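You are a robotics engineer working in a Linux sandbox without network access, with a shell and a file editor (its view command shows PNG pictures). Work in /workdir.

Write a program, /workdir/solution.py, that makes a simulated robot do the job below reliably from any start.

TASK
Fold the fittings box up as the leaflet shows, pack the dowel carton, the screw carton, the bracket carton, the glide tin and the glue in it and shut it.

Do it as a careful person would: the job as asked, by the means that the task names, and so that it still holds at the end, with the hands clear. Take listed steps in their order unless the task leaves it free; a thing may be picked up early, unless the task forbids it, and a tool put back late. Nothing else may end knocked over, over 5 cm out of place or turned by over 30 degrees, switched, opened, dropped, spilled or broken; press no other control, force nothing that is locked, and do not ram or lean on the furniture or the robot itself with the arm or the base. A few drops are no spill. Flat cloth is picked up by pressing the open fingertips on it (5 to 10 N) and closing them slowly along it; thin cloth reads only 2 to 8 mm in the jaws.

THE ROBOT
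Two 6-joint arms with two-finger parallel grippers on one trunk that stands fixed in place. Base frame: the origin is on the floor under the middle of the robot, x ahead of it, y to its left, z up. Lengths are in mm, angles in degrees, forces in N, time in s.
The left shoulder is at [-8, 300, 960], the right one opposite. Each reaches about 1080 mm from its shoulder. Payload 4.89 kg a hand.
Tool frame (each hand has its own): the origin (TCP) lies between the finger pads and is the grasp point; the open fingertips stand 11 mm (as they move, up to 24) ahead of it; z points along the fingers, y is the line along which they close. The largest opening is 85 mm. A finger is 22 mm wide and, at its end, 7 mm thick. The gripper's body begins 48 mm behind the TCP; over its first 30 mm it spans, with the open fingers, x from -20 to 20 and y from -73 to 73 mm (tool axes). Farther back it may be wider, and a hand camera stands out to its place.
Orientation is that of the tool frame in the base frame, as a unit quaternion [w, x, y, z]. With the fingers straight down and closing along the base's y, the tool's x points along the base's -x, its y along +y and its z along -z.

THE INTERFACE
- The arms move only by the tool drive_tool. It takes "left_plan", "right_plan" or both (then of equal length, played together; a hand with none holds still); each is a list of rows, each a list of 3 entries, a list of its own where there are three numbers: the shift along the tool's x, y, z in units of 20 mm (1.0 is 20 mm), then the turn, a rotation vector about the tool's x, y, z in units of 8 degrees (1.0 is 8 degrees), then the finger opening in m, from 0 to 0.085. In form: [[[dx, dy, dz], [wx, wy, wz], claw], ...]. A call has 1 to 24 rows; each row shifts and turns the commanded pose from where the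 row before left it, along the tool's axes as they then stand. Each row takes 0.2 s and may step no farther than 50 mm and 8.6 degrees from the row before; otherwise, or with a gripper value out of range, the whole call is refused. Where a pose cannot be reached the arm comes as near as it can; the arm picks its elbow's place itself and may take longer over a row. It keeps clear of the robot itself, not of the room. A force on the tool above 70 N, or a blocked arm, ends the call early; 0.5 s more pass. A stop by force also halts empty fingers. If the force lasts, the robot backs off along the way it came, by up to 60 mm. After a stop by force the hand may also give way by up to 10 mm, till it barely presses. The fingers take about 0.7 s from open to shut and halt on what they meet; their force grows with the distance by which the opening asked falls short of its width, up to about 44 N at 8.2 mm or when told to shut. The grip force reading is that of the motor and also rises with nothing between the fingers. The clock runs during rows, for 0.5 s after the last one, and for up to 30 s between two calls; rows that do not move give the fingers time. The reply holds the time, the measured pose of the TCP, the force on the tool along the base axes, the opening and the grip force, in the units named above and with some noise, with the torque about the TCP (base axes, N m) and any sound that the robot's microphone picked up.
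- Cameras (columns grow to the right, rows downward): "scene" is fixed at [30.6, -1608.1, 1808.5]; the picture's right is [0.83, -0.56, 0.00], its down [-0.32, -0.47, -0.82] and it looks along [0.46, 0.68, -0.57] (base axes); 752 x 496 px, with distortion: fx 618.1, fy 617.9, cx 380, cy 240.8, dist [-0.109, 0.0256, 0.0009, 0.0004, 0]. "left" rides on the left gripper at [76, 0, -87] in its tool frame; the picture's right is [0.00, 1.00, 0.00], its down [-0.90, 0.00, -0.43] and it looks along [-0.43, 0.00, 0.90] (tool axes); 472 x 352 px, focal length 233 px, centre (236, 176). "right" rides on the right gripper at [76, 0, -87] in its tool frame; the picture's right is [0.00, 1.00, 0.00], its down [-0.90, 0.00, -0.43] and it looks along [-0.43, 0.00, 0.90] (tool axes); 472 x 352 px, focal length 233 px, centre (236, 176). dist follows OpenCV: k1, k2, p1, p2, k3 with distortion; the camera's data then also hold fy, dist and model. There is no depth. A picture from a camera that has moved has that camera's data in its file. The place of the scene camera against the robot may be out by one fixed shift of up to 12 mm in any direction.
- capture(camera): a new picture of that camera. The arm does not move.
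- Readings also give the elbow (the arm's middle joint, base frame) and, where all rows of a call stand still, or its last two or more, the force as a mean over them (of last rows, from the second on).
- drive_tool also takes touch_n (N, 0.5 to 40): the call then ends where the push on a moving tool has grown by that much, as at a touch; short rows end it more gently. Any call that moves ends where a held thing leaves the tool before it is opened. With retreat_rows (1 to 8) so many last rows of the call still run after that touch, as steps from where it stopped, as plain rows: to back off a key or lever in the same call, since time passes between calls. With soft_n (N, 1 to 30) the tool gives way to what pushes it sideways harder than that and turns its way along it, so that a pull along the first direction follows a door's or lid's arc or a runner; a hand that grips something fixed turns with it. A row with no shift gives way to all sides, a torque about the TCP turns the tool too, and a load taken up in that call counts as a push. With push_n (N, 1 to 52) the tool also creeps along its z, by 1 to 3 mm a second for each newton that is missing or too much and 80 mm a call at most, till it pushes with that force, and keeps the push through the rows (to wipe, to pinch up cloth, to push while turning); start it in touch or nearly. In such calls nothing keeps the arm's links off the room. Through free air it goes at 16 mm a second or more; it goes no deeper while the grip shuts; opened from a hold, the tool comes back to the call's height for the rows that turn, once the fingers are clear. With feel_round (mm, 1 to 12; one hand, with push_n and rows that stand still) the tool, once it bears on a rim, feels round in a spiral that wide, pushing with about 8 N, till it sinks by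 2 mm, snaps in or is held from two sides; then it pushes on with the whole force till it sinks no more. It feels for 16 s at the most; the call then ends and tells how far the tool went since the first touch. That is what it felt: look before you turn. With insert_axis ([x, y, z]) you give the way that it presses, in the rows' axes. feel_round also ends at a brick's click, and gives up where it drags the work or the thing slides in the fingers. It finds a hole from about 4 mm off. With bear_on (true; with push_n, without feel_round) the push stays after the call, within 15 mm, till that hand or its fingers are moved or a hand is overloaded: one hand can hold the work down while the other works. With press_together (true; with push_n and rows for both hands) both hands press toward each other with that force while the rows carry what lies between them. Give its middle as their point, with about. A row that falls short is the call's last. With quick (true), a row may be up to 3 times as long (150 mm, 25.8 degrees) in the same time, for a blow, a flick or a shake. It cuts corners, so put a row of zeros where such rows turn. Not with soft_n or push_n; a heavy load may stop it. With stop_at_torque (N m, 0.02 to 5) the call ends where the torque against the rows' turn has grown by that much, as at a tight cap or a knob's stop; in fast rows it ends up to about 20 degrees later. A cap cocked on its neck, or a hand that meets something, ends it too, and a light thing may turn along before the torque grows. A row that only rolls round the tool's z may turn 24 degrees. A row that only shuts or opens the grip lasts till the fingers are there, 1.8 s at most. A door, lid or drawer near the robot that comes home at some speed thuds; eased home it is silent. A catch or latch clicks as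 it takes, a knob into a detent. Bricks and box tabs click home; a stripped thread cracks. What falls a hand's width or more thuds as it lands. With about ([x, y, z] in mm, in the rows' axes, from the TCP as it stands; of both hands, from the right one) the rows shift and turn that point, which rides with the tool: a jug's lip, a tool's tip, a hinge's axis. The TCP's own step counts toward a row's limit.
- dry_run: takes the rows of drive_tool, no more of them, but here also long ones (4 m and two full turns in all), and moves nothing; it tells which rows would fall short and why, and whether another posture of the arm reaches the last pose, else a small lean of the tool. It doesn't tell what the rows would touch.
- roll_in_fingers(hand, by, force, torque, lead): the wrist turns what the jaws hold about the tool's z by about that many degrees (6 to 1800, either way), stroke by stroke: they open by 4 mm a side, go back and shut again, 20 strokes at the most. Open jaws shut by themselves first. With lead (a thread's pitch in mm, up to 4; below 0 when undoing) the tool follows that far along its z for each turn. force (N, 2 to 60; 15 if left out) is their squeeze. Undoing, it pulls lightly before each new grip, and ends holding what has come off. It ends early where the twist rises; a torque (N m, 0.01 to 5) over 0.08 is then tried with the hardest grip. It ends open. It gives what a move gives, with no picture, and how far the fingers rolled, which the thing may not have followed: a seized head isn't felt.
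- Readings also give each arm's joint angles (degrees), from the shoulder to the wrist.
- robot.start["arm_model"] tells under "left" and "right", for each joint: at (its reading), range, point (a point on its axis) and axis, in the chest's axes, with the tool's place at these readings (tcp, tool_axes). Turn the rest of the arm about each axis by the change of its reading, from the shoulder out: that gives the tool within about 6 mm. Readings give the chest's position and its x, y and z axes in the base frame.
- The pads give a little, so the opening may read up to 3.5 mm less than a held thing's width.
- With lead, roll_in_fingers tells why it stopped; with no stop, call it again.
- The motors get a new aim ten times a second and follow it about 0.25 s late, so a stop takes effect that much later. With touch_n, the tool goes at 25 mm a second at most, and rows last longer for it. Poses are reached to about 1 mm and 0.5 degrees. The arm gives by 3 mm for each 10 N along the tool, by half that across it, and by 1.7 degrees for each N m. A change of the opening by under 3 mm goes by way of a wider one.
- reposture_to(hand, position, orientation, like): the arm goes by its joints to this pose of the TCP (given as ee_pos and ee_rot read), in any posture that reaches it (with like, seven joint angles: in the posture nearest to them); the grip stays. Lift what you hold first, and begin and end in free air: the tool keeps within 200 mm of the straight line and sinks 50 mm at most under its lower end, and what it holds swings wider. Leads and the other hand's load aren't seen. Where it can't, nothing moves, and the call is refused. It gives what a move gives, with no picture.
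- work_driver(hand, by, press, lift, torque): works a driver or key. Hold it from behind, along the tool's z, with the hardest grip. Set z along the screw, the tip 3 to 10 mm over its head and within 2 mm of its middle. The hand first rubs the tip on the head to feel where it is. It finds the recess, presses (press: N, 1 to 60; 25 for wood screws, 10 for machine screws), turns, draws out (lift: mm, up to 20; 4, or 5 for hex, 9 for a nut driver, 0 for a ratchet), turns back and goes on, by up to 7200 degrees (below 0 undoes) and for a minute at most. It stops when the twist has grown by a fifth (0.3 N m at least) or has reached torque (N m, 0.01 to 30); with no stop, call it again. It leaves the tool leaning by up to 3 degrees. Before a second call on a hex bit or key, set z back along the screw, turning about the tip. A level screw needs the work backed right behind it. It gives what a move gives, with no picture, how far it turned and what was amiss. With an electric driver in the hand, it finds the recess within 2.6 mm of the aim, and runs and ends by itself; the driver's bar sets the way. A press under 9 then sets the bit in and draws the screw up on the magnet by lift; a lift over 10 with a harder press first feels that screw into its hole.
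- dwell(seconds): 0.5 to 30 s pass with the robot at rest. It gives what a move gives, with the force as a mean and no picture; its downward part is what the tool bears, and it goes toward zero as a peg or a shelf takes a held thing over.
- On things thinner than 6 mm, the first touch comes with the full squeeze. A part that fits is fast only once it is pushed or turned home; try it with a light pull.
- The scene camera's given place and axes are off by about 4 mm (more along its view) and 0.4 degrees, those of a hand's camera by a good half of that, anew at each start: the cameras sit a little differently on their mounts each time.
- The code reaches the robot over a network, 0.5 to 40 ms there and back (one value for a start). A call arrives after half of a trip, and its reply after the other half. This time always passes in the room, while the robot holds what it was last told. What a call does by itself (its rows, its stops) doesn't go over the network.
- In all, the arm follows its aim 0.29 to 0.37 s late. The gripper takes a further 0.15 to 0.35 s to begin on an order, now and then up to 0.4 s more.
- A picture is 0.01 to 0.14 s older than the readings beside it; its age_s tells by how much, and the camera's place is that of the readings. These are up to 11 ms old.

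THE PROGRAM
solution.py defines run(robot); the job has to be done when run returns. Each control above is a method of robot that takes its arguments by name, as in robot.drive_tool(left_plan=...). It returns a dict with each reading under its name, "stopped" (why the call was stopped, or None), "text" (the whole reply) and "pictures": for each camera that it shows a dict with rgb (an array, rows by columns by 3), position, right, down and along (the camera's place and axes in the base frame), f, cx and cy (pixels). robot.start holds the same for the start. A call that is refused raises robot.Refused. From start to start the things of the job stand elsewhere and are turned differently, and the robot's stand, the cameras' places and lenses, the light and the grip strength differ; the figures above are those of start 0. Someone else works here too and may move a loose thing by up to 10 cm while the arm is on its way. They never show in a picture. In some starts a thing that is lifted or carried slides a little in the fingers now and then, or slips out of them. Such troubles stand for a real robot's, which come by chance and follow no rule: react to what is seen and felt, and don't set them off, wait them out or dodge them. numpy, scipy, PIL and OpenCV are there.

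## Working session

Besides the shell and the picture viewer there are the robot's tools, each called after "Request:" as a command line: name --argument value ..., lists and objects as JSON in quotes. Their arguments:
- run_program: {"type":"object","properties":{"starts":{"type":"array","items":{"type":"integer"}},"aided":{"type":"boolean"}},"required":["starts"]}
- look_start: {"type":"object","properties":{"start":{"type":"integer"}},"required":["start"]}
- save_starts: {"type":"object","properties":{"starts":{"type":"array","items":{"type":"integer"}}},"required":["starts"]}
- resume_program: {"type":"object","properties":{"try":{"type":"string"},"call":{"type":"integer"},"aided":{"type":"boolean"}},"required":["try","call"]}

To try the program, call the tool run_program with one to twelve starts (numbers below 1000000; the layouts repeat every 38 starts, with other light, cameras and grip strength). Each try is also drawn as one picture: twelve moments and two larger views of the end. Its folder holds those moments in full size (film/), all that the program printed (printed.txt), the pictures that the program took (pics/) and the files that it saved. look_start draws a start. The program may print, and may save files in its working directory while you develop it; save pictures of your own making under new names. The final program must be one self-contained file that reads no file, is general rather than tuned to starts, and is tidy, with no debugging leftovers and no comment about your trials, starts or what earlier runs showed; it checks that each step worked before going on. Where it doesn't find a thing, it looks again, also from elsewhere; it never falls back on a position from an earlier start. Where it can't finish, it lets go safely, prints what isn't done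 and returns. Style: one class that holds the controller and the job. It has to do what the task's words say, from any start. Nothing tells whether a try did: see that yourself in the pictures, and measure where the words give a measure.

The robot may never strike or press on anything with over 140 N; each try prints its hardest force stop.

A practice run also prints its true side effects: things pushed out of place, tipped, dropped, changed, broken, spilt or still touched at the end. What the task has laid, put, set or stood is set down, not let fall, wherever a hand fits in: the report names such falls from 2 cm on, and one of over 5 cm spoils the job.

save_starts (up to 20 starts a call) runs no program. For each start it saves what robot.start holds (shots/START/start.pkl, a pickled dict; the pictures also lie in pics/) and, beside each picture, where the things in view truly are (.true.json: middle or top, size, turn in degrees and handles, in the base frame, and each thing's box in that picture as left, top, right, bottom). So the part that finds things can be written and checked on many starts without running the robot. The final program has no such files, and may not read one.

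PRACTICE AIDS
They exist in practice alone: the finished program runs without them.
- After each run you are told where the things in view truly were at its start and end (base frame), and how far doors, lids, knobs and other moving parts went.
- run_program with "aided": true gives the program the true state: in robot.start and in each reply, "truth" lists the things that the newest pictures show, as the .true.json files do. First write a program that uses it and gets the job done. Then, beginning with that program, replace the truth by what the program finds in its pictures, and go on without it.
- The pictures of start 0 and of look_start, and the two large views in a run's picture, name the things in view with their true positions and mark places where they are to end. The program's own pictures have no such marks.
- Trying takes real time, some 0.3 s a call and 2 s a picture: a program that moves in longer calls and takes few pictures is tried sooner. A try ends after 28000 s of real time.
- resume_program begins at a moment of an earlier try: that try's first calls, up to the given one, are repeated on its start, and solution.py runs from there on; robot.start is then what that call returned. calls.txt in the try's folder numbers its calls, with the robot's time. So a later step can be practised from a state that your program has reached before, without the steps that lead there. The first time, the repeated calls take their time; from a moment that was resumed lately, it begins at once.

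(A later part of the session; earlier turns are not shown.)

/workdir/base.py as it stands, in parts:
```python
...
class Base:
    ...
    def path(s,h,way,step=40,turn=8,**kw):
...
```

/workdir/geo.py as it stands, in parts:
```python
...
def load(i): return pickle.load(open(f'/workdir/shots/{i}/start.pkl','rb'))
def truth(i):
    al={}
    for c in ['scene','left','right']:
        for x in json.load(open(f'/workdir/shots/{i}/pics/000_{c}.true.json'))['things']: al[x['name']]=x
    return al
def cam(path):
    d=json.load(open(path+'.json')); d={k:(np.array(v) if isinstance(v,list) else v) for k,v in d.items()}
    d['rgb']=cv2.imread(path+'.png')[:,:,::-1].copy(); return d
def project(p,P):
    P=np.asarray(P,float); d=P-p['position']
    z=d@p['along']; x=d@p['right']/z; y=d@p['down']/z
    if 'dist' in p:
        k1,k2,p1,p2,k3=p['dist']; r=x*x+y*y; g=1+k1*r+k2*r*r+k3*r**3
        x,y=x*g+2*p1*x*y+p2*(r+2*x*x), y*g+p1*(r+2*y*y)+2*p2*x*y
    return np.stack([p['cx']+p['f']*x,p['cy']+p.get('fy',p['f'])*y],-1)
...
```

Request:
resume_program --try "040_start10" --call 423 --aided true

```text
start 10: the program ran to its end; ended at 695 s after 25 calls; force stops 0; side effects: none; picture: runs/042_start10/film.png
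truly, at the start (base frame, mm): fittings box middle [769.0, -367.0, 741.0], turned 175.0 degrees; dowel carton middle [642.0, -113.0, 753.0], turned 96.0 degrees; fittings box inside top [769.0, -368.0, 743.0], turned 175.0 degrees; screw carton middle [662.0, -17.0, 752.0], turned 71.0 degrees; bracket carton middle [939.0, -176.0, 754.0], turned 30.0 degrees; glide tin middle [781.0, -107.0, 751.0], turned 172.0 degrees; glue middle [837.0, -16.0, 750.0], turned -42.0 degrees; fittings box right side middle [642.0, -356.0, 741.0], turned to 0.0 degrees (shut 90.0, open 0.0); fittings box right back ear middle [632.0, -471.0, 741.0], turned to 0.0 degrees (shut 90.0, open 0.0); fittings box right front ear middle [653.0, -238.0, 741.0], turned to -0.0 degrees (shut 90.0, open 0.0); fittings box right lid wing middle [632.0, -587.0, 741.0], turned to 0.0 degrees (shut 90.0, open 0.0); fittings box back wall middle [758.0, -483.0, 741.0], turned to -0.0 degrees (shut 90.0, open 0.0); fittings box front wall middle [779.0, -250.0, 741.0], turned to -0.0 degrees (shut 90.0, open 0.0); fittings box wall top middle [781.0, -222.0, 741.0], turned to -0.0 degrees (shut 90.0, open 0.0); fittings box inner wall middle [784.0, -194.0, 741.0], turned to -0.0 degrees (shut 90.0, open 0.0); fittings box lid middle [749.0, -594.0, 741.0], turned to 0.0 degrees (shut 90.0, open 0.0)
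truly, at the end (base frame, mm): fittings box inside top [741.0, -72.0, 743.0], turned 95.0 degrees; screw carton middle [749.0, -660.0, 752.0], turned 76.0 degrees; glue middle [752.0, -852.0, 750.0], turned -32.0 degrees; fittings box lid middle [738.0, -72.0, 789.0], turned to 91.2 degrees (shut 90.0, open 0.0); fittings box wall top middle [831.0, -64.0, 792.0], turned to 81.7 degrees (shut 90.0, open 0.0); fittings box lid flap middle [822.0, -65.0, 766.0], turned to 94.5 degrees (shut 90.0, open 0.0); fittings box inner wall middle [827.0, -65.0, 768.0], turned to 97.4 degrees (shut 90.0, open 0.0); fittings box front wall middle [834.0, -64.0, 767.0], turned to 89.5 degrees (shut 90.0, open 0.0); fittings box right lid wing middle [733.0, 26.0, 769.0], turned to 87.8 degrees (shut 90.0, open 0.0); fittings box left lid wing middle [749.0, -169.0, 769.0], turned to 87.8 degrees (shut 90.0, open 0.0); fittings box right side middle [734.0, 30.0, 767.0], turned to 89.4 degrees (shut 90.0, open 0.0); fittings box left side middle [751.0, -173.0, 767.0], turned to 89.4 degrees (shut 90.0, open 0.0); fittings box back wall middle [652.0, -79.0, 767.0], turned to 90.5 degrees (shut 90.0, open 0.0); fittings box right back ear middle [649.0, -6.0, 767.0], turned to 90.8 degrees (shut 90.0, open 0.0)
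truly, parts that move: fittings box right side turns from 90 (shut) to 0 (open) degrees: 0 at the start, 0 to 89.4 on the way, 89.4 at the end; fittings box right back ear turns from 90 (shut) to 0 (open) degrees: 0 at the start, 0 to 90.8 on the way, 90.8 at the end; fittings box right front ear turns from 90 (shut) to 0 (open) degrees: -0 at the start, -0 to -0 on the way, -0 at the end; fittings box right lid wing turns from 90 (shut) to 0 (open) degrees: 0 at the start, 0 to 87.8 on the way, 87.8 at the end; fittings box back wall turns from 90 (shut) to 0 (open) degrees: -0 at the start, -0 to 90.5 on the way, 90.5 at the end; fittings box front wall turns from 90 (shut) to 0 (open) degrees: -0 at the start, -0 to 89.5 on the way, 89.5 at the end; fittings box wall top turns from 90 (shut) to 0 (open) degrees: -0 at the start, -0 to 81.7 on the way, 81.7 at the end; fittings box inner wall turns from 90 (shut) to 0 (open) degrees: -0 at the start, -0 to 97.4 on the way, 97.4 at the end
box [727.8 -73.  740. ] 94.23 11
680s over: R tip[ -1.2 -43.3 116.4] F[-0.4  0.1  0.9] e[-1.   1.6 -1.5] | 728 -73 94 t0 Rs=89 Ls=89 fw=90 wt=82 iw=97 bw=85 lid=73 flap=95 Rw=87 Lw=87
682s 108: R tip[ -1.  -40.1 106.6] F[-0.6  0.8  1.3] e[-0.9  1.9 -1.3] | 728 -73 94 t0 Rs=89 Ls=89 fw=90 wt=82 iw=97 bw=86 lid=73 flap=95 Rw=87 Lw=87
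683s 100: R tip[ -1.  -34.6  99.3] F[-0.1  0.3  0.8] e[-0.9  2.3 -0.6] | 728 -73 94 t0 Rs=89 Ls=89 fw=90 wt=82 iw=97 bw=86 lid=75 flap=95 Rw=87 Lw=87
684s 92: R tip[ -0.2 -30.1  91.7] F[0.7 0.6 0.6] e[-0.   1.9 -0.2] | 728 -73 94 t0 Rs=89 Ls=89 fw=90 wt=82 iw=97 bw=87 lid=76 flap=95 Rw=87 Lw=87
686s 84: R tip[ -0.4 -25.5  83.7] F[ 0.4 -0.8  1.5] e[-0.2  1.5 -0.2] | 728 -73 94 t0 Rs=89 Ls=89 fw=90 wt=82 iw=97 bw=88 lid=78 flap=95 Rw=87 Lw=87
687s 76: R tip[ -1.2 -21.3  76.8] F[ 1.1 -0.8  1.6] e[-1.   0.7  0.9] | 728 -73 94 t0 Rs=89 Ls=89 fw=90 wt=82 iw=97 bw=88 lid=80 flap=95 Rw=87 Lw=87
688s 68: R tip[ -1.  -16.5  68.1] F[ 0.8 -1.7  2.1] e[-0.8  1.5  0.2] | 728 -73 94 t0 Rs=89 Ls=89 fw=90 wt=82 iw=97 bw=89 lid=83 flap=95 Rw=87 Lw=87
689s 60: R tip[ -0.4 -27.3  60.5] F[-0.1  1.   2.4] e[-0.2  0.6  0.6] | 734 -72 94 t0 Rs=89 Ls=89 fw=90 wt=82 iw=97 bw=90 lid=86 flap=95 Rw=88 Lw=88
690s 53: R tip[  0.1 -37.8  54. ] F[-0.2  1.4  4.4] e[0.3 0.1 1.1] | 741 -72 95 t0 Rs=89 Ls=89 fw=90 wt=82 iw=97 bw=90 lid=90 flap=94 Rw=88 Lw=88
692s 50: R tip[ -0.  -42.2  51.4] F[0.2 1.1 3.3] e[ 0.2 -0.3  1.5] | 743 -72 95 t0 Rs=89 Ls=89 fw=90 wt=82 iw=97 bw=90 lid=91 flap=94 Rw=88 Lw=88
695s free: R tip[  0.7 -42.6 108.8] F[-0.  -0.2 -0.1] e[ 0.8 -0.7 -1.1] | 743 -72 95 t0 Rs=89 Ls=89 Rbe=91 fw=90 wt=82 iw=97 bw=90 lid=91 flap=94 Rw=88 Lw=88
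```

Request:
run_program --starts '[0,2,7,25,29,34]' --aided true

```text
start 0: the program ran to its end; ended at 34 s after 23 calls; force stops 0; side effects: none; picture: runs/043_start0/film.png
truly, at the start (base frame, mm): fittings box middle [774.0, -469.0, 741.0], turned -160.0 degrees; dowel carton middle [845.0, -17.0, 753.0], turned -91.0 degrees; fittings box inside top [775.0, -471.0, 743.0], turned -160.0 degrees; screw carton middle [711.0, -134.0, 752.0], turned -179.0 degrees; bracket carton middle [957.0, -361.0, 754.0], turned 101.0 degrees; glide tin middle [653.0, -230.0, 751.0], turned -30.0 degrees; glue middle [855.0, -185.0, 750.0], turned -80.0 degrees; fittings box right side middle [655.0, -513.0, 741.0], turned to 0.0 degrees (shut 90.0, open 0.0); fittings box right front ear middle [615.0, -402.0, 741.0], turned to -0.0 degrees (shut 90.0, open 0.0); fittings box right back ear middle [695.0, -622.0, 741.0], turned to 0.0 degrees (shut 90.0, open 0.0); fittings box front wall middle [734.0, -360.0, 741.0], turned to -0.0 degrees (shut 90.0, open 0.0); fittings box wall top middle [725.0, -333.0, 741.0], turned to -0.0 degrees (shut 90.0, open 0.0); fittings box inner wall middle [715.0, -307.0, 741.0], turned to -0.0 degrees (shut 90.0, open 0.0); fittings box right lid wing middle [744.0, -727.0, 741.0], turned to 0.0 degrees (shut 90.0, open 0.0)
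truly, at the end (base frame, mm): fittings box middle [774.0, -469.0, 741.0], turned -160.0 degrees; dowel carton middle [845.0, -17.0, 753.0], turned -91.0 degrees; fittings box inside top [775.0, -471.0, 743.0], turned -160.0 degrees; screw carton middle [711.0, -134.0, 752.0], turned -179.0 degrees; bracket carton middle [957.0, -361.0, 754.0], turned 101.0 degrees; glide tin middle [653.0, -230.0, 751.0], turned -30.0 degrees; glue middle [855.0, -185.0, 750.0], turned -80.0 degrees; fittings box back wall middle [814.0, -579.0, 741.0], turned to -0.0 degrees (shut 90.0, open 0.0); fittings box right side middle [655.0, -513.0, 741.0], turned to 0.0 degrees (shut 90.0, open 0.0); fittings box right back ear middle [695.0, -622.0, 741.0], turned to 0.0 degrees (shut 90.0, open 0.0); fittings box left side middle [893.0, -426.0, 741.0], turned to 0.0 degrees (shut 90.0, open 0.0); fittings box front wall middle [734.0, -360.0, 741.0], turned to -0.0 degrees (shut 90.0, open 0.0); fittings box left back ear middle [933.0, -535.0, 741.0], turned to 0.0 degrees (shut 90.0, open 0.0); fittings box wall top middle [725.0, -333.0, 741.0], turned to -0.0 degrees (shut 90.0, open 0.0); fittings box right front ear middle [615.0, -402.0, 741.0], turned to -0.0 degrees (shut 90.0, open 0.0); fittings box lid middle [852.0, -684.0, 741.0], turned to 0.0 degrees (shut 90.0, open 0.0)
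truly, parts that move: fittings box right side turns from 90 (shut) to 0 (open) degrees: 0 at the start, 0 to 0 on the way, 0 at the end; fittings box right front ear turns from 90 (shut) to 0 (open) degrees: -0 at the start, -0 to -0 on the way, -0 at the end; fittings box right back ear turns from 90 (shut) to 0 (open) degrees: 0 at the start, 0 to 0 on the way, 0 at the end; fittings box front wall turns from 90 (shut) to 0 (open) degrees: -0 at the start, -0 to -0 on the way, -0 at the end; fittings box wall top turns from 90 (shut) to 0 (open) degrees: -0 at the start, -0 to -0 on the way, -0 at the end; fittings box inner wall turns from 90 (shut) to 0 (open) degrees: -0 at the start, -0 to -0 on the way, -0 at the end; fittings box right lid wing turns from 90 (shut) to 0 (open) degrees: 0 at the start, 0 to 0 on the way, 0 at the end; fittings box lid flap turns from 90 (shut) to 0 (open) degrees: 0 at the start, 0 to 0 on the way, 0 at the end

start 2: the program ran to its end; ended at 35 s after 23 calls; force stops 0; side effects: none; picture: runs/043_start2/film.png
truly, at the start (base frame, mm): fittings box middle [830.0, -399.0, 741.0], turned 148.0 degrees; dowel carton middle [720.0, -210.0, 753.0], turned 131.0 degrees; fittings box inside top [830.0, -400.0, 743.0], turned 148.0 degrees; screw carton middle [819.0, -130.0, 752.0], turned -99.0 degrees; bracket carton middle [974.0, -163.0, 754.0], turned 157.0 degrees; glide tin middle [748.0, -54.0, 751.0], turned -90.0 degrees; glue middle [1009.0, -27.0, 750.0], turned 149.0 degrees; fittings box right lid wing middle [610.0, -535.0, 741.0], turned to 0.0 degrees (shut 90.0, open 0.0); fittings box right back ear middle [662.0, -431.0, 741.0], turned to 0.0 degrees (shut 90.0, open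 0.0); fittings box lid middle [711.0, -593.0, 741.0], turned to -0.0 degrees (shut 90.0, open 0.0); fittings box back wall middle [769.0, -498.0, 741.0], turned to -0.0 degrees (shut 90.0, open 0.0); fittings box right side middle [723.0, -332.0, 741.0], turned to 0.0 degrees (shut 90.0, open 0.0); fittings box lid flap middle [654.0, -684.0, 741.0], turned to 0.0 degrees (shut 90.0, open 0.0); fittings box left lid wing middle [808.0, -657.0, 741.0], turned to 0.0 degrees (shut 90.0, open 0.0); fittings box left back ear middle [877.0, -564.0, 741.0], turned to 0.0 degrees (shut 90.0, open 0.0); fittings box right front ear middle [784.0, -232.0, 741.0], turned to -0.0 degrees (shut 90.0, open 0.0)
truly, at the end (base frame, mm): fittings box middle [830.0, -399.0, 741.0], turned 148.0 degrees; dowel carton middle [720.0, -210.0, 753.0], turned 131.0 degrees; fittings box inside top [830.0, -400.0, 743.0], turned 148.0 degrees; screw carton middle [819.0, -130.0, 752.0], turned -99.0 degrees; bracket carton middle [974.0, -163.0, 754.0], turned 157.0 degrees; glue middle [1009.0, -27.0, 750.0], turned 149.0 degrees; fittings box back wall middle [769.0, -498.0, 741.0], turned to -0.0 degrees (shut 90.0, open 0.0); fittings box right side middle [723.0, -332.0, 741.0], turned to 0.0 degrees (shut 90.0, open 0.0); fittings box right back ear middle [662.0, -431.0, 741.0], turned to 0.0 degrees (shut 90.0, open 0.0); fittings box left side middle [938.0, -465.0, 741.0], turned to 0.0 degrees (shut 90.0, open 0.0); fittings box left back ear middle [877.0, -564.0, 741.0], turned to 0.0 degrees (shut 90.0, open 0.0); fittings box front wall middle [892.0, -299.0, 741.0], turned to -0.0 degrees (shut 90.0, open 0.0); fittings box lid middle [711.0, -593.0, 741.0], turned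 to -0.0 degrees (shut 90.0, open 0.0); fittings box wall top middle [907.0, -275.0, 741.0], turned to -0.0 degrees (shut 90.0, open 0.0); fittings box right front ear middle [784.0, -232.0, 741.0], turned to -0.0 degrees (shut 90.0, open 0.0); fittings box left front ear middle [1000.0, -365.0, 741.0], turned to -0.0 degrees (shut 90.0, open 0.0)
truly, parts that move: fittings box right lid wing turns from 90 (shut) to 0 (open) degrees: 0 at the start, 0 to 0 on the way, 0 at the end; fittings box right back ear turns from 90 (shut) to 0 (open) degrees: 0 at the start, 0 to 0 on the way, 0 at the end; fittings box lid turns from 90 (shut) to 0 (open) degrees: -0 at the start, -0 to -0 on the way, -0 at the end; fittings box back wall turns from 90 (shut) to 0 (open) degrees: -0 at the start, -0 to -0 on the way, -0 at the end; fittings box right side turns from 90 (shut) to 0 (open) degrees: 0 at the start, 0 to 0 on the way, 0 at the end; fittings box lid flap turns from 90 (shut) to 0 (open) degrees: 0 at the start, 0 to 0 on the way, 0 at the end; fittings box left lid wing turns from 90 (shut) to 0 (open) degrees: 0 at the start, 0 to 0 on the way, 0 at the end; fittings box left back ear turns from 90 (shut) to 0 (open) degrees: 0 at the start, 0 to 0 on the way, 0 at the end

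start 7: the program ran to its end; ended at 37 s after 23 calls; force stops 0; side effects: none; picture: runs/043_start7/film.png
truly, at the start (base frame, mm): fittings box middle [780.0, -492.0, 741.0], turned 137.0 degrees; dowel carton middle [684.0, -115.0, 753.0], turned -67.0 degrees; fittings box inside top [779.0, -493.0, 743.0], turned 137.0 degrees; screw carton middle [821.0, -226.0, 752.0], turned -163.0 degrees; bracket carton middle [779.0, -118.0, 754.0], turned -66.0 degrees; glide tin middle [677.0, -245.0, 751.0], turned -106.0 degrees; glue middle [868.0, -129.0, 750.0], turned 114.0 degrees; fittings box right lid wing middle [537.0, -580.0, 741.0], turned to 0.0 degrees (shut 90.0, open 0.0); fittings box right back ear middle [609.0, -490.0, 741.0], turned to 0.0 degrees (shut 90.0, open 0.0); fittings box right side middle [688.0, -405.0, 741.0], turned to 0.0 degrees (shut 90.0, open 0.0); fittings box right front ear middle [769.0, -319.0, 741.0], turned to 0.0 degrees (shut 90.0, open 0.0); fittings box lid middle [624.0, -658.0, 741.0], turned to -0.0 degrees (shut 90.0, open 0.0); fittings box back wall middle [700.0, -577.0, 741.0], turned to -0.0 degrees (shut 90.0, open 0.0); fittings box lid flap middle [551.0, -736.0, 741.0], turned to -0.0 degrees (shut 90.0, open 0.0)
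truly, at the end (base frame, mm): fittings box middle [780.0, -492.0, 741.0], turned 137.0 degrees; dowel carton middle [684.0, -115.0, 753.0], turned -67.0 degrees; fittings box inside top [779.0, -493.0, 743.0], turned 137.0 degrees; screw carton middle [821.0, -226.0, 752.0], turned -163.0 degrees; bracket carton middle [779.0, -118.0, 754.0], turned -66.0 degrees; glide tin middle [677.0, -245.0, 751.0], turned -106.0 degrees; glue middle [868.0, -129.0, 750.0], turned 114.0 degrees; fittings box back wall middle [700.0, -577.0, 741.0], turned to -0.0 degrees (shut 90.0, open 0.0); fittings box left side middle [873.0, -578.0, 741.0], turned to 0.0 degrees (shut 90.0, open 0.0); fittings box left back ear middle [793.0, -663.0, 741.0], turned to 0.0 degrees (shut 90.0, open 0.0); fittings box front wall middle [860.0, -407.0, 741.0], turned to -0.0 degrees (shut 90.0, open 0.0); fittings box right side middle [688.0, -405.0, 741.0], turned to 0.0 degrees (shut 90.0, open 0.0); fittings box right back ear middle [609.0, -490.0, 741.0], turned to 0.0 degrees (shut 90.0, open 0.0); fittings box wall top middle [880.0, -386.0, 741.0], turned to -0.0 degrees (shut 90.0, open 0.0); fittings box left front ear middle [953.0, -493.0, 741.0], turned to -0.0 degrees (shut 90.0, open 0.0); fittings box lid middle [624.0, -658.0, 741.0], turned to -0.0 degrees (shut 90.0, open 0.0)
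truly, parts that move: fittings box right lid wing turns from 90 (shut) to 0 (open) degrees: 0 at the start, 0 to 0 on the way, 0 at the end; fittings box right back ear turns from 90 (shut) to 0 (open) degrees: 0 at the start, 0 to 0 on the way, 0 at the end; fittings box right side turns from 90 (shut) to 0 (open) degrees: 0 at the start, 0 to 0 on the way, 0 at the end; fittings box right front ear turns from 90 (shut) to 0 (open) degrees: 0 at the start, 0 to 0 on the way, 0 at the end; fittings box lid turns from 90 (shut) to 0 (open) degrees: -0 at the start, -0 to -0 on the way, -0 at the end; fittings box back wall turns from 90 (shut) to 0 (open) degrees: -0 at the start, -0 to -0 on the way, -0 at the end; fittings box lid flap turns from 90 (shut) to 0 (open) degrees: -0 at the start, -0 to -0 on the way, -0 at the end; fittings box left lid wing turns from 90 (shut) to 0 (open) degrees: 0 at the start, 0 to 0 on the way, 0 at the end

start 25: the program ran to its end; ended at 27 s after 23 calls; force stops 0; side effects: none; picture: runs/043_start25/film.png
truly, at the start (base frame, mm): fittings box middle [851.0, -481.0, 741.0], turned 163.0 degrees; dowel carton middle [723.0, -254.0, 753.0], turned -68.0 degrees; fittings box inside top [851.0, -483.0, 743.0], turned 163.0 degrees; screw carton middle [897.0, -232.0, 752.0], turned -1.0 degrees; bracket carton middle [731.0, -34.0, 754.0], turned -27.0 degrees; glide tin middle [981.0, -203.0, 751.0], turned 63.0 degrees; glue middle [936.0, -102.0, 750.0], turned 66.0 degrees; fittings box right back ear middle [696.0, -556.0, 741.0], turned to 0.0 degrees (shut 90.0, open 0.0); fittings box right side middle [730.0, -444.0, 741.0], turned to 0.0 degrees (shut 90.0, open 0.0); fittings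 box right lid wing middle [672.0, -669.0, 741.0], turned to 0.0 degrees (shut 90.0, open 0.0); fittings box right front ear middle [764.0, -332.0, 741.0], turned to -0.0 degrees (shut 90.0, open 0.0); fittings box back wall middle [817.0, -593.0, 741.0], turned to -0.0 degrees (shut 90.0, open 0.0); fittings box lid middle [784.0, -700.0, 741.0], turned to 0.0 degrees (shut 90.0, open 0.0)
truly, at the end (base frame, mm): fittings box middle [851.0, -481.0, 741.0], turned 163.0 degrees; dowel carton middle [723.0, -254.0, 753.0], turned -68.0 degrees; fittings box inside top [851.0, -483.0, 743.0], turned 163.0 degrees; screw carton middle [897.0, -232.0, 752.0], turned -1.0 degrees; bracket carton middle [731.0, -34.0, 754.0], turned -27.0 degrees; glide tin middle [981.0, -203.0, 751.0], turned 63.0 degrees; glue middle [936.0, -102.0, 750.0], turned 66.0 degrees; fittings box back wall middle [817.0, -593.0, 741.0], turned to -0.0 degrees (shut 90.0, open 0.0); fittings box right side middle [730.0, -444.0, 741.0], turned to 0.0 degrees (shut 90.0, open 0.0); fittings box right back ear middle [696.0, -556.0, 741.0], turned to 0.0 degrees (shut 90.0, open 0.0); fittings box left side middle [972.0, -518.0, 741.0], turned to 0.0 degrees (shut 90.0, open 0.0); fittings box front wall middle [885.0, -370.0, 741.0], turned to -0.0 degrees (shut 90.0, open 0.0); fittings box left back ear middle [938.0, -629.0, 741.0], turned to 0.0 degrees (shut 90.0, open 0.0); fittings box lid middle [784.0, -700.0, 741.0], turned to 0.0 degrees (shut 90.0, open 0.0); fittings box right front ear middle [764.0, -332.0, 741.0], turned to -0.0 degrees (shut 90.0, open 0.0); fittings box right lid wing middle [672.0, -669.0, 741.0], turned to 0.0 degrees (shut 90.0, open 0.0)
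truly, parts that move: fittings box right back ear turns from 90 (shut) to 0 (open) degrees: 0 at the start, 0 to 0 on the way, 0 at the end; fittings box right side turns from 90 (shut) to 0 (open) degrees: 0 at the start, 0 to 0 on the way, 0 at the end; fittings box right lid wing turns from 90 (shut) to 0 (open) degrees: 0 at the start, 0 to 0 on the way, 0 at the end; fittings box right front ear turns from 90 (shut) to 0 (open) degrees: -0 at the start, -0 to -0 on the way, -0 at the end; fittings box back wall turns from 90 (shut) to 0 (open) degrees: -0 at the start, -0 to -0 on the way, -0 at the end; fittings box lid turns from 90 (shut) to 0 (open) degrees: 0 at the start, 0 to 0 on the way, 0 at the end; fittings box lid flap turns from 90 (shut) to 0 (open) degrees: 0 at the start, 0 to 0 on the way, 0 at the end; fittings box left lid wing turns from 90 (shut) to 0 (open) degrees: 0 at the start, 0 to 0 on the way, 0 at the end

start 29: the program ran to its end; ended at 31 s after 23 calls; force stops 0; side effects: none; picture: runs/043_start29/film.png
truly, at the start (base frame, mm): fittings box middle [827.0, -504.0, 741.0], turned 172.0 degrees; dowel carton middle [828.0, -230.0, 753.0], turned -46.0 degrees; fittings box inside top [827.0, -506.0, 743.0], turned 172.0 degrees; screw carton middle [924.0, -150.0, 752.0], turned -41.0 degrees; bracket carton middle [1002.0, -12.0, 754.0], turned 17.0 degrees; glide tin middle [698.0, -260.0, 751.0], turned -95.0 degrees; glue middle [927.0, -245.0, 750.0], turned 100.0 degrees; fittings box right side middle [702.0, -486.0, 741.0], turned to 0.0 degrees (shut 90.0, open 0.0); fittings box right back ear middle [686.0, -601.0, 741.0], turned to 0.0 degrees (shut 90.0, open 0.0); fittings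 box right front ear middle [719.0, -370.0, 741.0], turned to -0.0 degrees (shut 90.0, open 0.0); fittings box right lid wing middle [680.0, -717.0, 741.0], turned to 0.0 degrees (shut 90.0, open 0.0)
truly, at the end (base frame, mm): fittings box middle [827.0, -504.0, 741.0], turned 172.0 degrees; dowel carton middle [828.0, -230.0, 753.0], turned -46.0 degrees; fittings box inside top [827.0, -506.0, 743.0], turned 172.0 degrees; screw carton middle [924.0, -150.0, 752.0], turned -41.0 degrees; bracket carton middle [1002.0, -12.0, 754.0], turned 17.0 degrees; glide tin middle [698.0, -260.0, 751.0], turned -95.0 degrees; glue middle [927.0, -245.0, 750.0], turned 100.0 degrees; fittings box back wall middle [811.0, -620.0, 741.0], turned to -0.0 degrees (shut 90.0, open 0.0); fittings box right side middle [702.0, -486.0, 741.0], turned to 0.0 degrees (shut 90.0, open 0.0); fittings box right back ear middle [686.0, -601.0, 741.0], turned to 0.0 degrees (shut 90.0, open 0.0); fittings box left side middle [953.0, -522.0, 741.0], turned to 0.0 degrees (shut 90.0, open 0.0); fittings box front wall middle [844.0, -388.0, 741.0], turned to -0.0 degrees (shut 90.0, open 0.0); fittings box left back ear middle [936.0, -637.0, 741.0], turned to 0.0 degrees (shut 90.0, open 0.0); fittings box wall top middle [848.0, -360.0, 741.0], turned to -0.0 degrees (shut 90.0, open 0.0); fittings box lid middle [795.0, -730.0, 741.0], turned to 0.0 degrees (shut 90.0, open 0.0); fittings box right front ear middle [719.0, -370.0, 741.0], turned to -0.0 degrees (shut 90.0, open 0.0)
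truly, parts that move: fittings box right side turns from 90 (shut) to 0 (open) degrees: 0 at the start, 0 to 0 on the way, 0 at the end; fittings box right back ear turns from 90 (shut) to 0 (open) degrees: 0 at the start, 0 to 0 on the way, 0 at the end; fittings box right front ear turns from 90 (shut) to 0 (open) degrees: -0 at the start, -0 to -0 on the way, -0 at the end; fittings box right lid wing turns from 90 (shut) to 0 (open) degrees: 0 at the start, 0 to 0 on the way, 0 at the end; fittings box lid flap turns from 90 (shut) to 0 (open) degrees: 0 at the start, 0 to 0 on the way, 0 at the end; fittings box lid turns from 90 (shut) to 0 (open) degrees: 0 at the start, 0 to 0 on the way, 0 at the end; fittings box left lid wing turns from 90 (shut) to 0 (open) degrees: 0 at the start, 0 to 0 on the way, 0 at the end; fittings box back wall turns from 90 (shut) to 0 (open) degrees: -0 at the start, -0 to -0 on the way, -0 at the end

start 34: the program ran to its end; ended at 34 s after 23 calls; force stops 0; side effects: none; picture: runs/043_start34/film.png
truly, at the start (base frame, mm): fittings box middle [870.0, -522.0, 741.0], turned 143.0 degrees; dowel carton middle [756.0, -162.0, 753.0], turned -120.0 degrees; fittings box inside top [869.0, -524.0, 743.0], turned 143.0 degrees; screw carton middle [661.0, -149.0, 752.0], turned -40.0 degrees; bracket carton middle [803.0, -21.0, 754.0], turned -94.0 degrees; glide tin middle [778.0, -270.0, 751.0], turned 4.0 degrees; glue middle [944.0, -157.0, 750.0], turned 30.0 degrees; fittings box right lid wing middle [637.0, -637.0, 741.0], turned to 0.0 degrees (shut 90.0, open 0.0); fittings box right back ear middle [699.0, -539.0, 741.0], turned to 0.0 degrees (shut 90.0, open 0.0); fittings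 box right side middle [768.0, -446.0, 741.0], turned to -0.0 degrees (shut 90.0, open 0.0); fittings box lid middle [733.0, -705.0, 741.0], turned to 0.0 degrees (shut 90.0, open 0.0); fittings box back wall middle [800.0, -616.0, 741.0], turned to -0.0 degrees (shut 90.0, open 0.0); fittings box lid flap middle [668.0, -790.0, 741.0], turned to 0.0 degrees (shut 90.0, open 0.0)
truly, at the end (base frame, mm): fittings box middle [870.0, -522.0, 741.0], turned 143.0 degrees; dowel carton middle [756.0, -162.0, 753.0], turned -120.0 degrees; fittings box inside top [869.0, -524.0, 743.0], turned 143.0 degrees; screw carton middle [661.0, -149.0, 752.0], turned -40.0 degrees; bracket carton middle [803.0, -21.0, 754.0], turned -94.0 degrees; glide tin middle [778.0, -270.0, 751.0], turned 4.0 degrees; glue middle [944.0, -157.0, 750.0], turned 30.0 degrees; fittings box back wall middle [800.0, -616.0, 741.0], turned to -0.0 degrees (shut 90.0, open 0.0); fittings box right back ear middle [699.0, -539.0, 741.0], turned to 0.0 degrees (shut 90.0, open 0.0); fittings box right side middle [768.0, -446.0, 741.0], turned to -0.0 degrees (shut 90.0, open 0.0); fittings box lid middle [733.0, -705.0, 741.0], turned to 0.0 degrees (shut 90.0, open 0.0); fittings box left back ear middle [901.0, -691.0, 741.0], turned to 0.0 degrees (shut 90.0, open 0.0); fittings box left side middle [971.0, -598.0, 741.0], turned to 0.0 degrees (shut 90.0, open 0.0); fittings box right lid wing middle [637.0, -637.0, 741.0], turned to 0.0 degrees (shut 90.0, open 0.0); fittings box front wall middle [940.0, -429.0, 741.0], turned to -0.0 degrees (shut 90.0, open 0.0); fittings box right front ear middle [839.0, -352.0, 741.0], turned to -0.0 degrees (shut 90.0, open 0.0)
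truly, parts that move: fittings box right lid wing turns from 90 (shut) to 0 (open) degrees: 0 at the start, 0 to 0 on the way, 0 at the end; fittings box right back ear turns from 90 (shut) to 0 (open) degrees: 0 at the start, 0 to 0 on the way, 0 at the end; fittings box right side turns from 90 (shut) to 0 (open) degrees: -0 at the start, -0 to -0 on the way, -0 at the end; fittings box lid turns from 90 (shut) to 0 (open) degrees: 0 at the start, 0 to 0 on the way, 0 at the end; fittings box back wall turns from 90 (shut) to 0 (open) degrees: -0 at the start, -0 to -0 on the way, -0 at the end; fittings box lid flap turns from 90 (shut) to 0 (open) degrees: 0 at the start, 0 to 0 on the way, 0 at the end; fittings box left lid wing turns from 90 (shut) to 0 (open) degrees: 0 at the start, 0 to 0 on the way, 0 at the end; fittings box left back ear turns from 90 (shut) to 0 (open) degrees: 0 at the start, 0 to 0 on the way, 0 at the end
```

```bash
cd /workdir; ls runs/043*; cat runs/04[3-8]*/printed.txt | cut -c1-200
```

```text
runs/043_start0:
calls.txt
data.pkl
film
film.png
pics
printed.txt
solution.py

runs/043_start2:
calls.txt
data.pkl
film
film.png
pics
printed.txt
solution.py

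runs/043_start25:
calls.txt
data.pkl
film
film.png
pics
printed.txt
solution.py

runs/043_start29:
calls.txt
data.pkl
film
film.png
pics
printed.txt
solution.py

runs/043_start34:
calls.txt
data.pkl
film
film.png
pics
printed.txt
solution.py

runs/043_start7:
calls.txt
data.pkl
film
film.png
pics
printed.txt
solution.py
```

```bash
cd /workdir; python3 - <<'E'
import pickle,cv2,numpy as np
rows=[]
for s in (0,2,7,25,29,34):
    d=pickle.load(open(f'runs/043_start{s}/data.pkl','rb')); S=d['shots']
    rows.append(np.hstack([cv2.resize(S[i]['pic']['rgb'][:,:,::-1],(314,234),interpolation=cv2.INTER_AREA) for i in (0,1,2,8,9,10)]))
cv2.imwrite('v/a.png',np.vstack(rows))
from geo import project
rows=[]
for s in (0,2,7,25,29,34):
    d=pickle.load(open(f'runs/043_start{s}/data.pkl','rb')); S=d['shots']; r=[]
    for i in range(3,8):
        p=S[i]['pic']; u,v=project(p,d['truth'][S[i]['tag']]['centre']).astype(int)
        r.append(cv2.resize(p['rgb'][v-65:v+65,u-65:u+65,::-1],(260,260),interpolation=cv2.INTER_CUBIC))
    rows.append(np.hstack(r))
cv2.imwrite('v/b.png',np.vstack(rows)); print(p.keys(),p['f'],p['cx'],p['cy'])
E
```

```text
dict_keys(['position', 'right', 'down', 'along', 'f', 'cx', 'cy', 'age_s', 'rgb']) 233.3 236.0 176.0
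```

View /workdir/v/a.png

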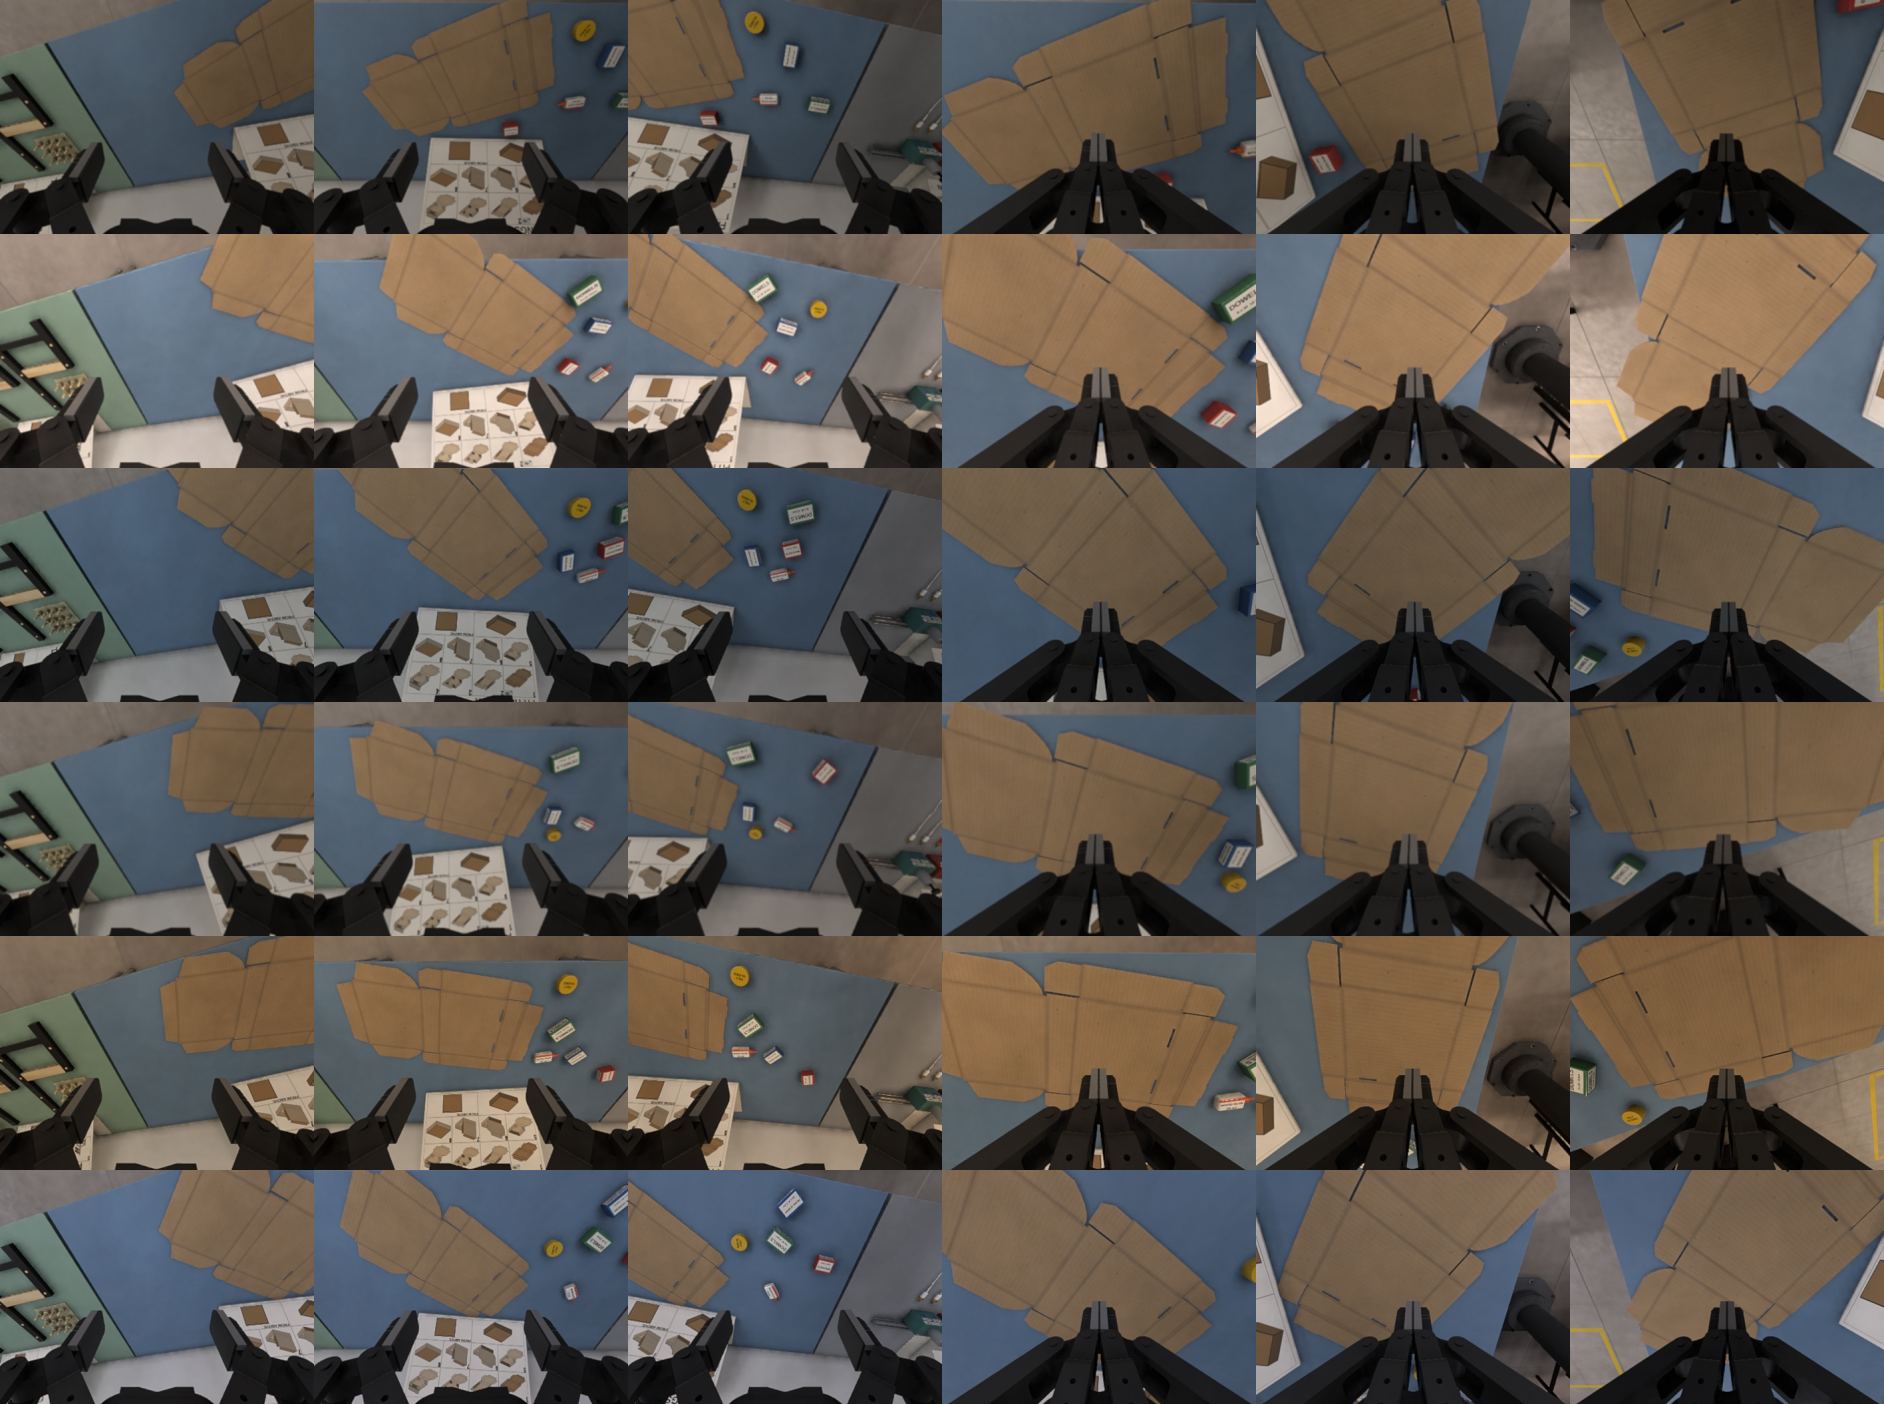

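View /workdir/v/b.png

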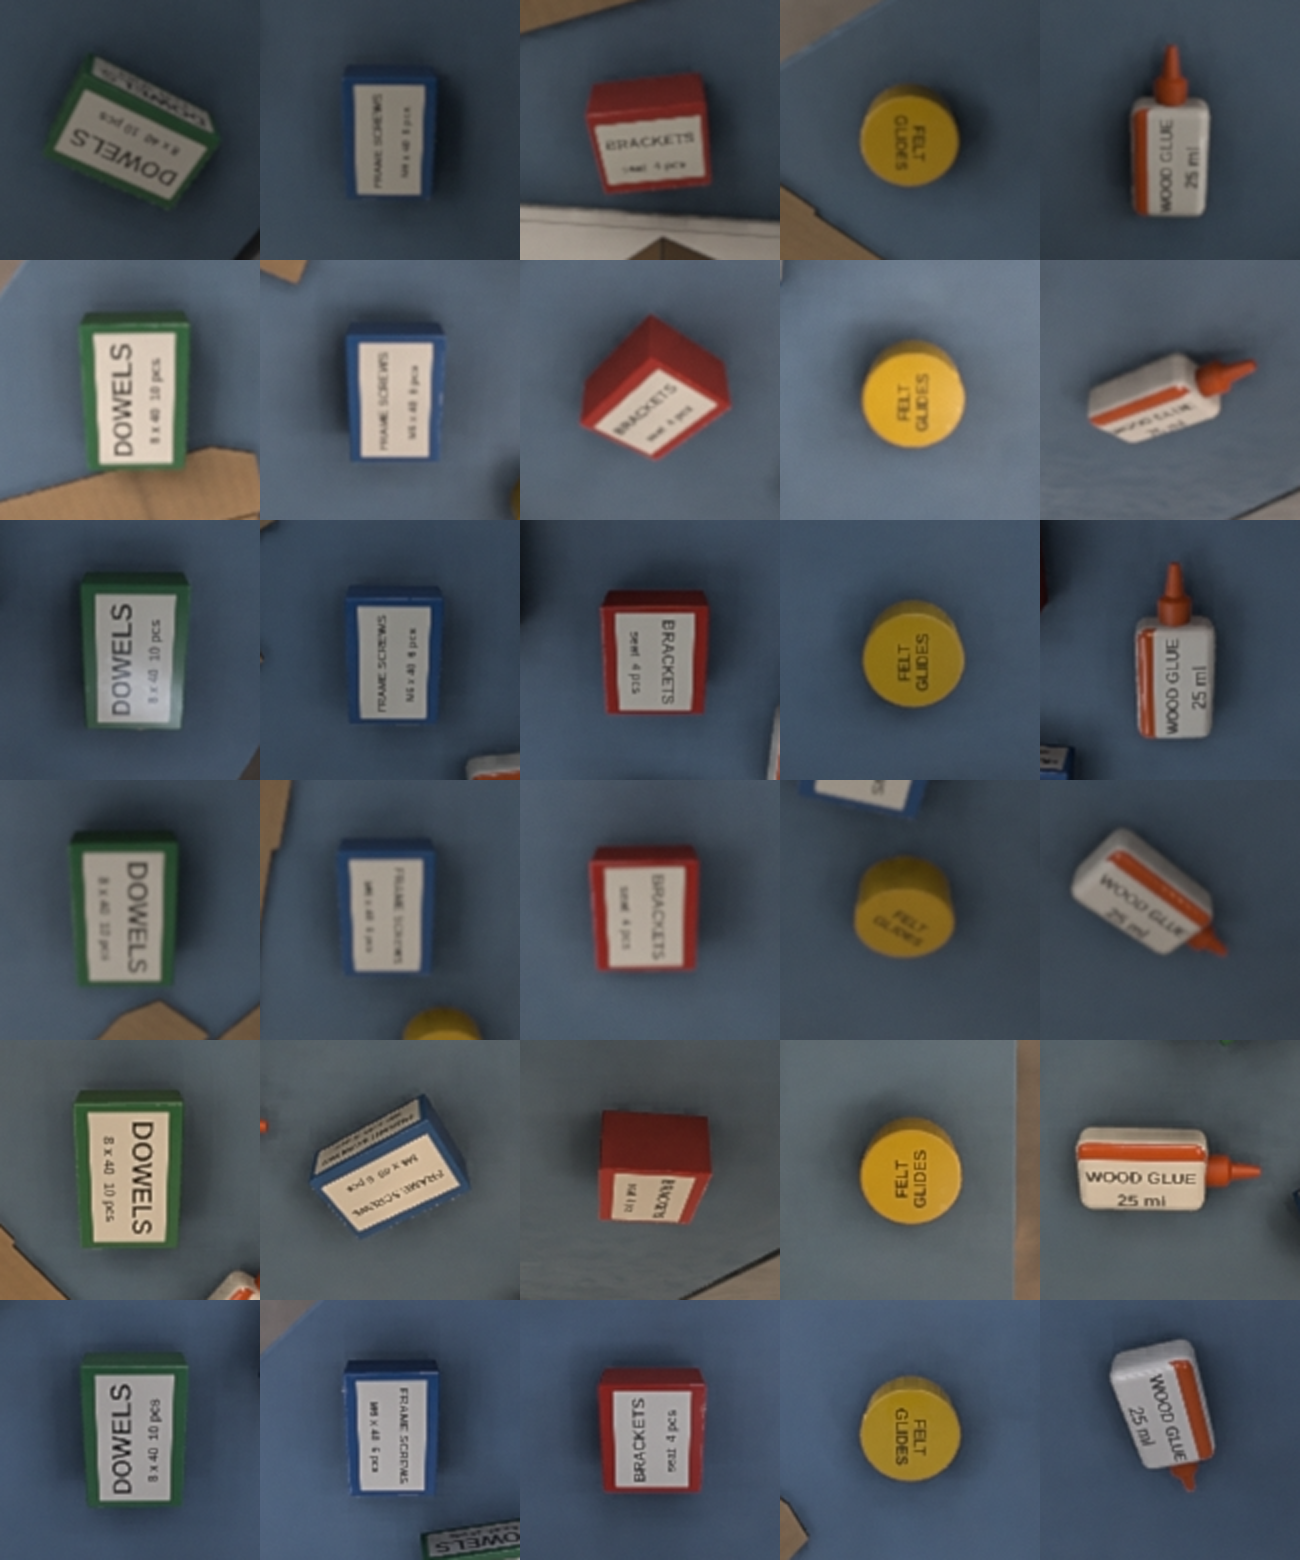

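```bash
cd /workdir; cat > /tmp/col.py <<'E'
import sys; sys.path.insert(0,'/workdir')
from geo import *; from dev import *
import pickle
np.set_printoptions(precision=2)
def samp(p,P,rows=200):
    uv=project(p,P).round().astype(int); ok=(uv[:,0]>2)&(uv[:,0]<469)&(uv[:,1]>2)&(uv[:,1]<rows)
    return p['rgb'][uv[ok,1],uv[ok,0]].astype(float)
def ch(c): c=np.log(c+4); return np.stack([c[...,0]-c[...,1],c[...,2]-c[...,1],c.mean(-1)],-1)
V=[]
for i in range(38):
    for h in ('left','right'): V.append((i,cam(f'shots/{i}/pics/000_{h}'),truth(i)))
for s in (0,2,7,25,29,34):
    d=pickle.load(open(f'runs/043_start{s}/data.pkl','rb'))
    for x in d['shots']: V.append((s,x['pic'],truth(s)))
rs=np.random.RandomState(0); D={}
for i,p,t in V:
    tb=ch(samp(p,np.c_[rs.uniform(660,950,3000),rs.uniform(-1000,40,3000),np.full(3000,740)]))
    if len(tb)<30: continue
    k=tb[:,1]-tb[:,0]; tb=tb[k>np.percentile(k,90)-.15]; ref=np.median(tb,0); D.setdefault('table abs',[]).append(ref)
    def add(n,P):
        c=samp(p,P)
        if len(c)==len(P): D.setdefault(n,[]).append(np.median(ch(c),0)-ref)
    def loc(n,Q): return np.array(Q)@rot(UP,t[n]['yaw']).T+t[n]['centre']
    add('card',loc('fittings box',[(x,y,2) for x in (-50,-30,0) for y in (-40,0,40)]))
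    add('floor',np.array([[x,y,0] for x in (450,500) for y in p['position'][1]+np.array([-100,0,100])]))
    add('greytable',np.array([[x,y,740] for x in (680,700) for y in (200,220)]))
    add('greentable',np.array([[x,y,740] for x in (680,700) for y in (-1200,-1220)]))
    for n in ITEMS:
        if n not in t: continue
        s=np.array(t[n]['size'])/2; c=samp(p,loc(n,np.c_[rs.uniform(-1,1,(500,2))*s[:2],rs.choice([.2,1],500)*s[2]]))
        if len(c)<500: continue
        c=ch(c)-ref; a,b=c[:,0],c[:,1]
        sc={'dowel carton':-a-b,'screw carton':b-a,'bracket carton':a,'glide tin':-b,'glue':a}[n]
        D.setdefault(n,[]).append(np.median(c[sc>np.percentile(sc,90 if n=='glue' else 75)],0))
        if n!='glide tin': D.setdefault('white',[]).append(np.median(c[c[:,2]>np.percentile(c[:,2],85)],0))
for n,v in D.items():
    v=np.array(v); print(f'{n:15s}',len(v),np.percentile(v,[0,5,50,95,100],axis=0).T.round(2).tolist())
im=np.full((900,1100,3),255,np.uint8)
C={'card':(40,90,150),'floor':(120,120,120),'greytable':(0,0,0),'greentable':(120,220,120),'dowel carton':(0,140,0),'screw carton':(255,0,0),'bracket carton':(0,0,220),'glide tin':(0,220,220),'glue':(0,140,255),'white':(255,0,255)}
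for n,c in C.items():
    for a,b,l in D.get(n,[]): cv2.circle(im,(int(300+a*400),int(200-b*300)),3,c,-1)
for k in np.arange(-2,2.1,.5): cv2.line(im,(int(300+k*400),0),(int(300+k*400),900),(200,200,200)); cv2.line(im,(0,int(200-k*300)),(1100,int(200-k*300)),(200,200,200))
cv2.circle(im,(300,200),6,(0,0,0),2); cv2.imwrite('v/a.png',im)
E
python3 /tmp/col.py
```

```text
table abs       123 [[-0.3, -0.22, -0.16, 0.21, 0.28], [-0.4, -0.29, 0.14, 0.22, 0.24], [4.06, 4.24, 4.48, 4.73, 4.87]]
floor           79 [[-0.08, -0.0, 0.27, 0.3, 0.39], [-0.44, -0.27, -0.23, 0.0, 0.14], [-0.34, -0.01, 0.09, 0.28, 0.37]]
greytable       38 [[0.18, 0.19, 0.2, 0.22, 0.24], [-0.2, -0.19, -0.17, -0.16, -0.15], [-0.04, 0.04, 0.23, 0.34, 0.37]]
glide tin       30 [[0.37, 0.4, 0.42, 0.44, 0.45], [-1.84, -1.76, -1.52, -1.3, -0.98], [-0.43, -0.32, -0.06, 0.12, 0.17]]
bracket carton  21 [[0.63, 0.68, 1.08, 1.27, 1.31], [-0.3, -0.3, -0.25, -0.21, -0.21], [-0.88, -0.7, -0.39, -0.11, -0.09]]
white           84 [[0.19, 0.2, 0.22, 0.24, 0.26], [-0.24, -0.23, -0.21, -0.18, -0.16], [0.43, 0.54, 0.67, 0.76, 0.85]]
dowel carton    25 [[-0.32, -0.31, -0.19, -0.07, 0.0], [-0.52, -0.51, -0.45, -0.34, -0.31], [-0.54, -0.51, -0.34, -0.21, -0.2]]
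glue            14 [[0.64, 0.67, 0.87, 1.0, 1.0], [-0.92, -0.91, -0.57, -0.31, -0.27], [-0.34, -0.3, -0.21, 0.02, 0.03]]
screw carton    24 [[-0.26, -0.21, -0.11, 0.04, 0.07], [0.03, 0.04, 0.18, 0.23, 0.24], [-0.69, -0.42, -0.28, -0.14, 0.06]]
greentable      6 [[0.03, 0.03, 0.04, 0.05, 0.05], [-0.3, -0.3, -0.28, -0.28, -0.28], [0.03, 0.03, 0.14, 0.18, 0.18]]
card            25 [[0.0, 0.0, 0.38, 0.4, 0.4], [-0.47, -0.46, -0.45, -0.01, -0.0], [-0.07, -0.06, 0.01, 0.17, 0.21]]
```

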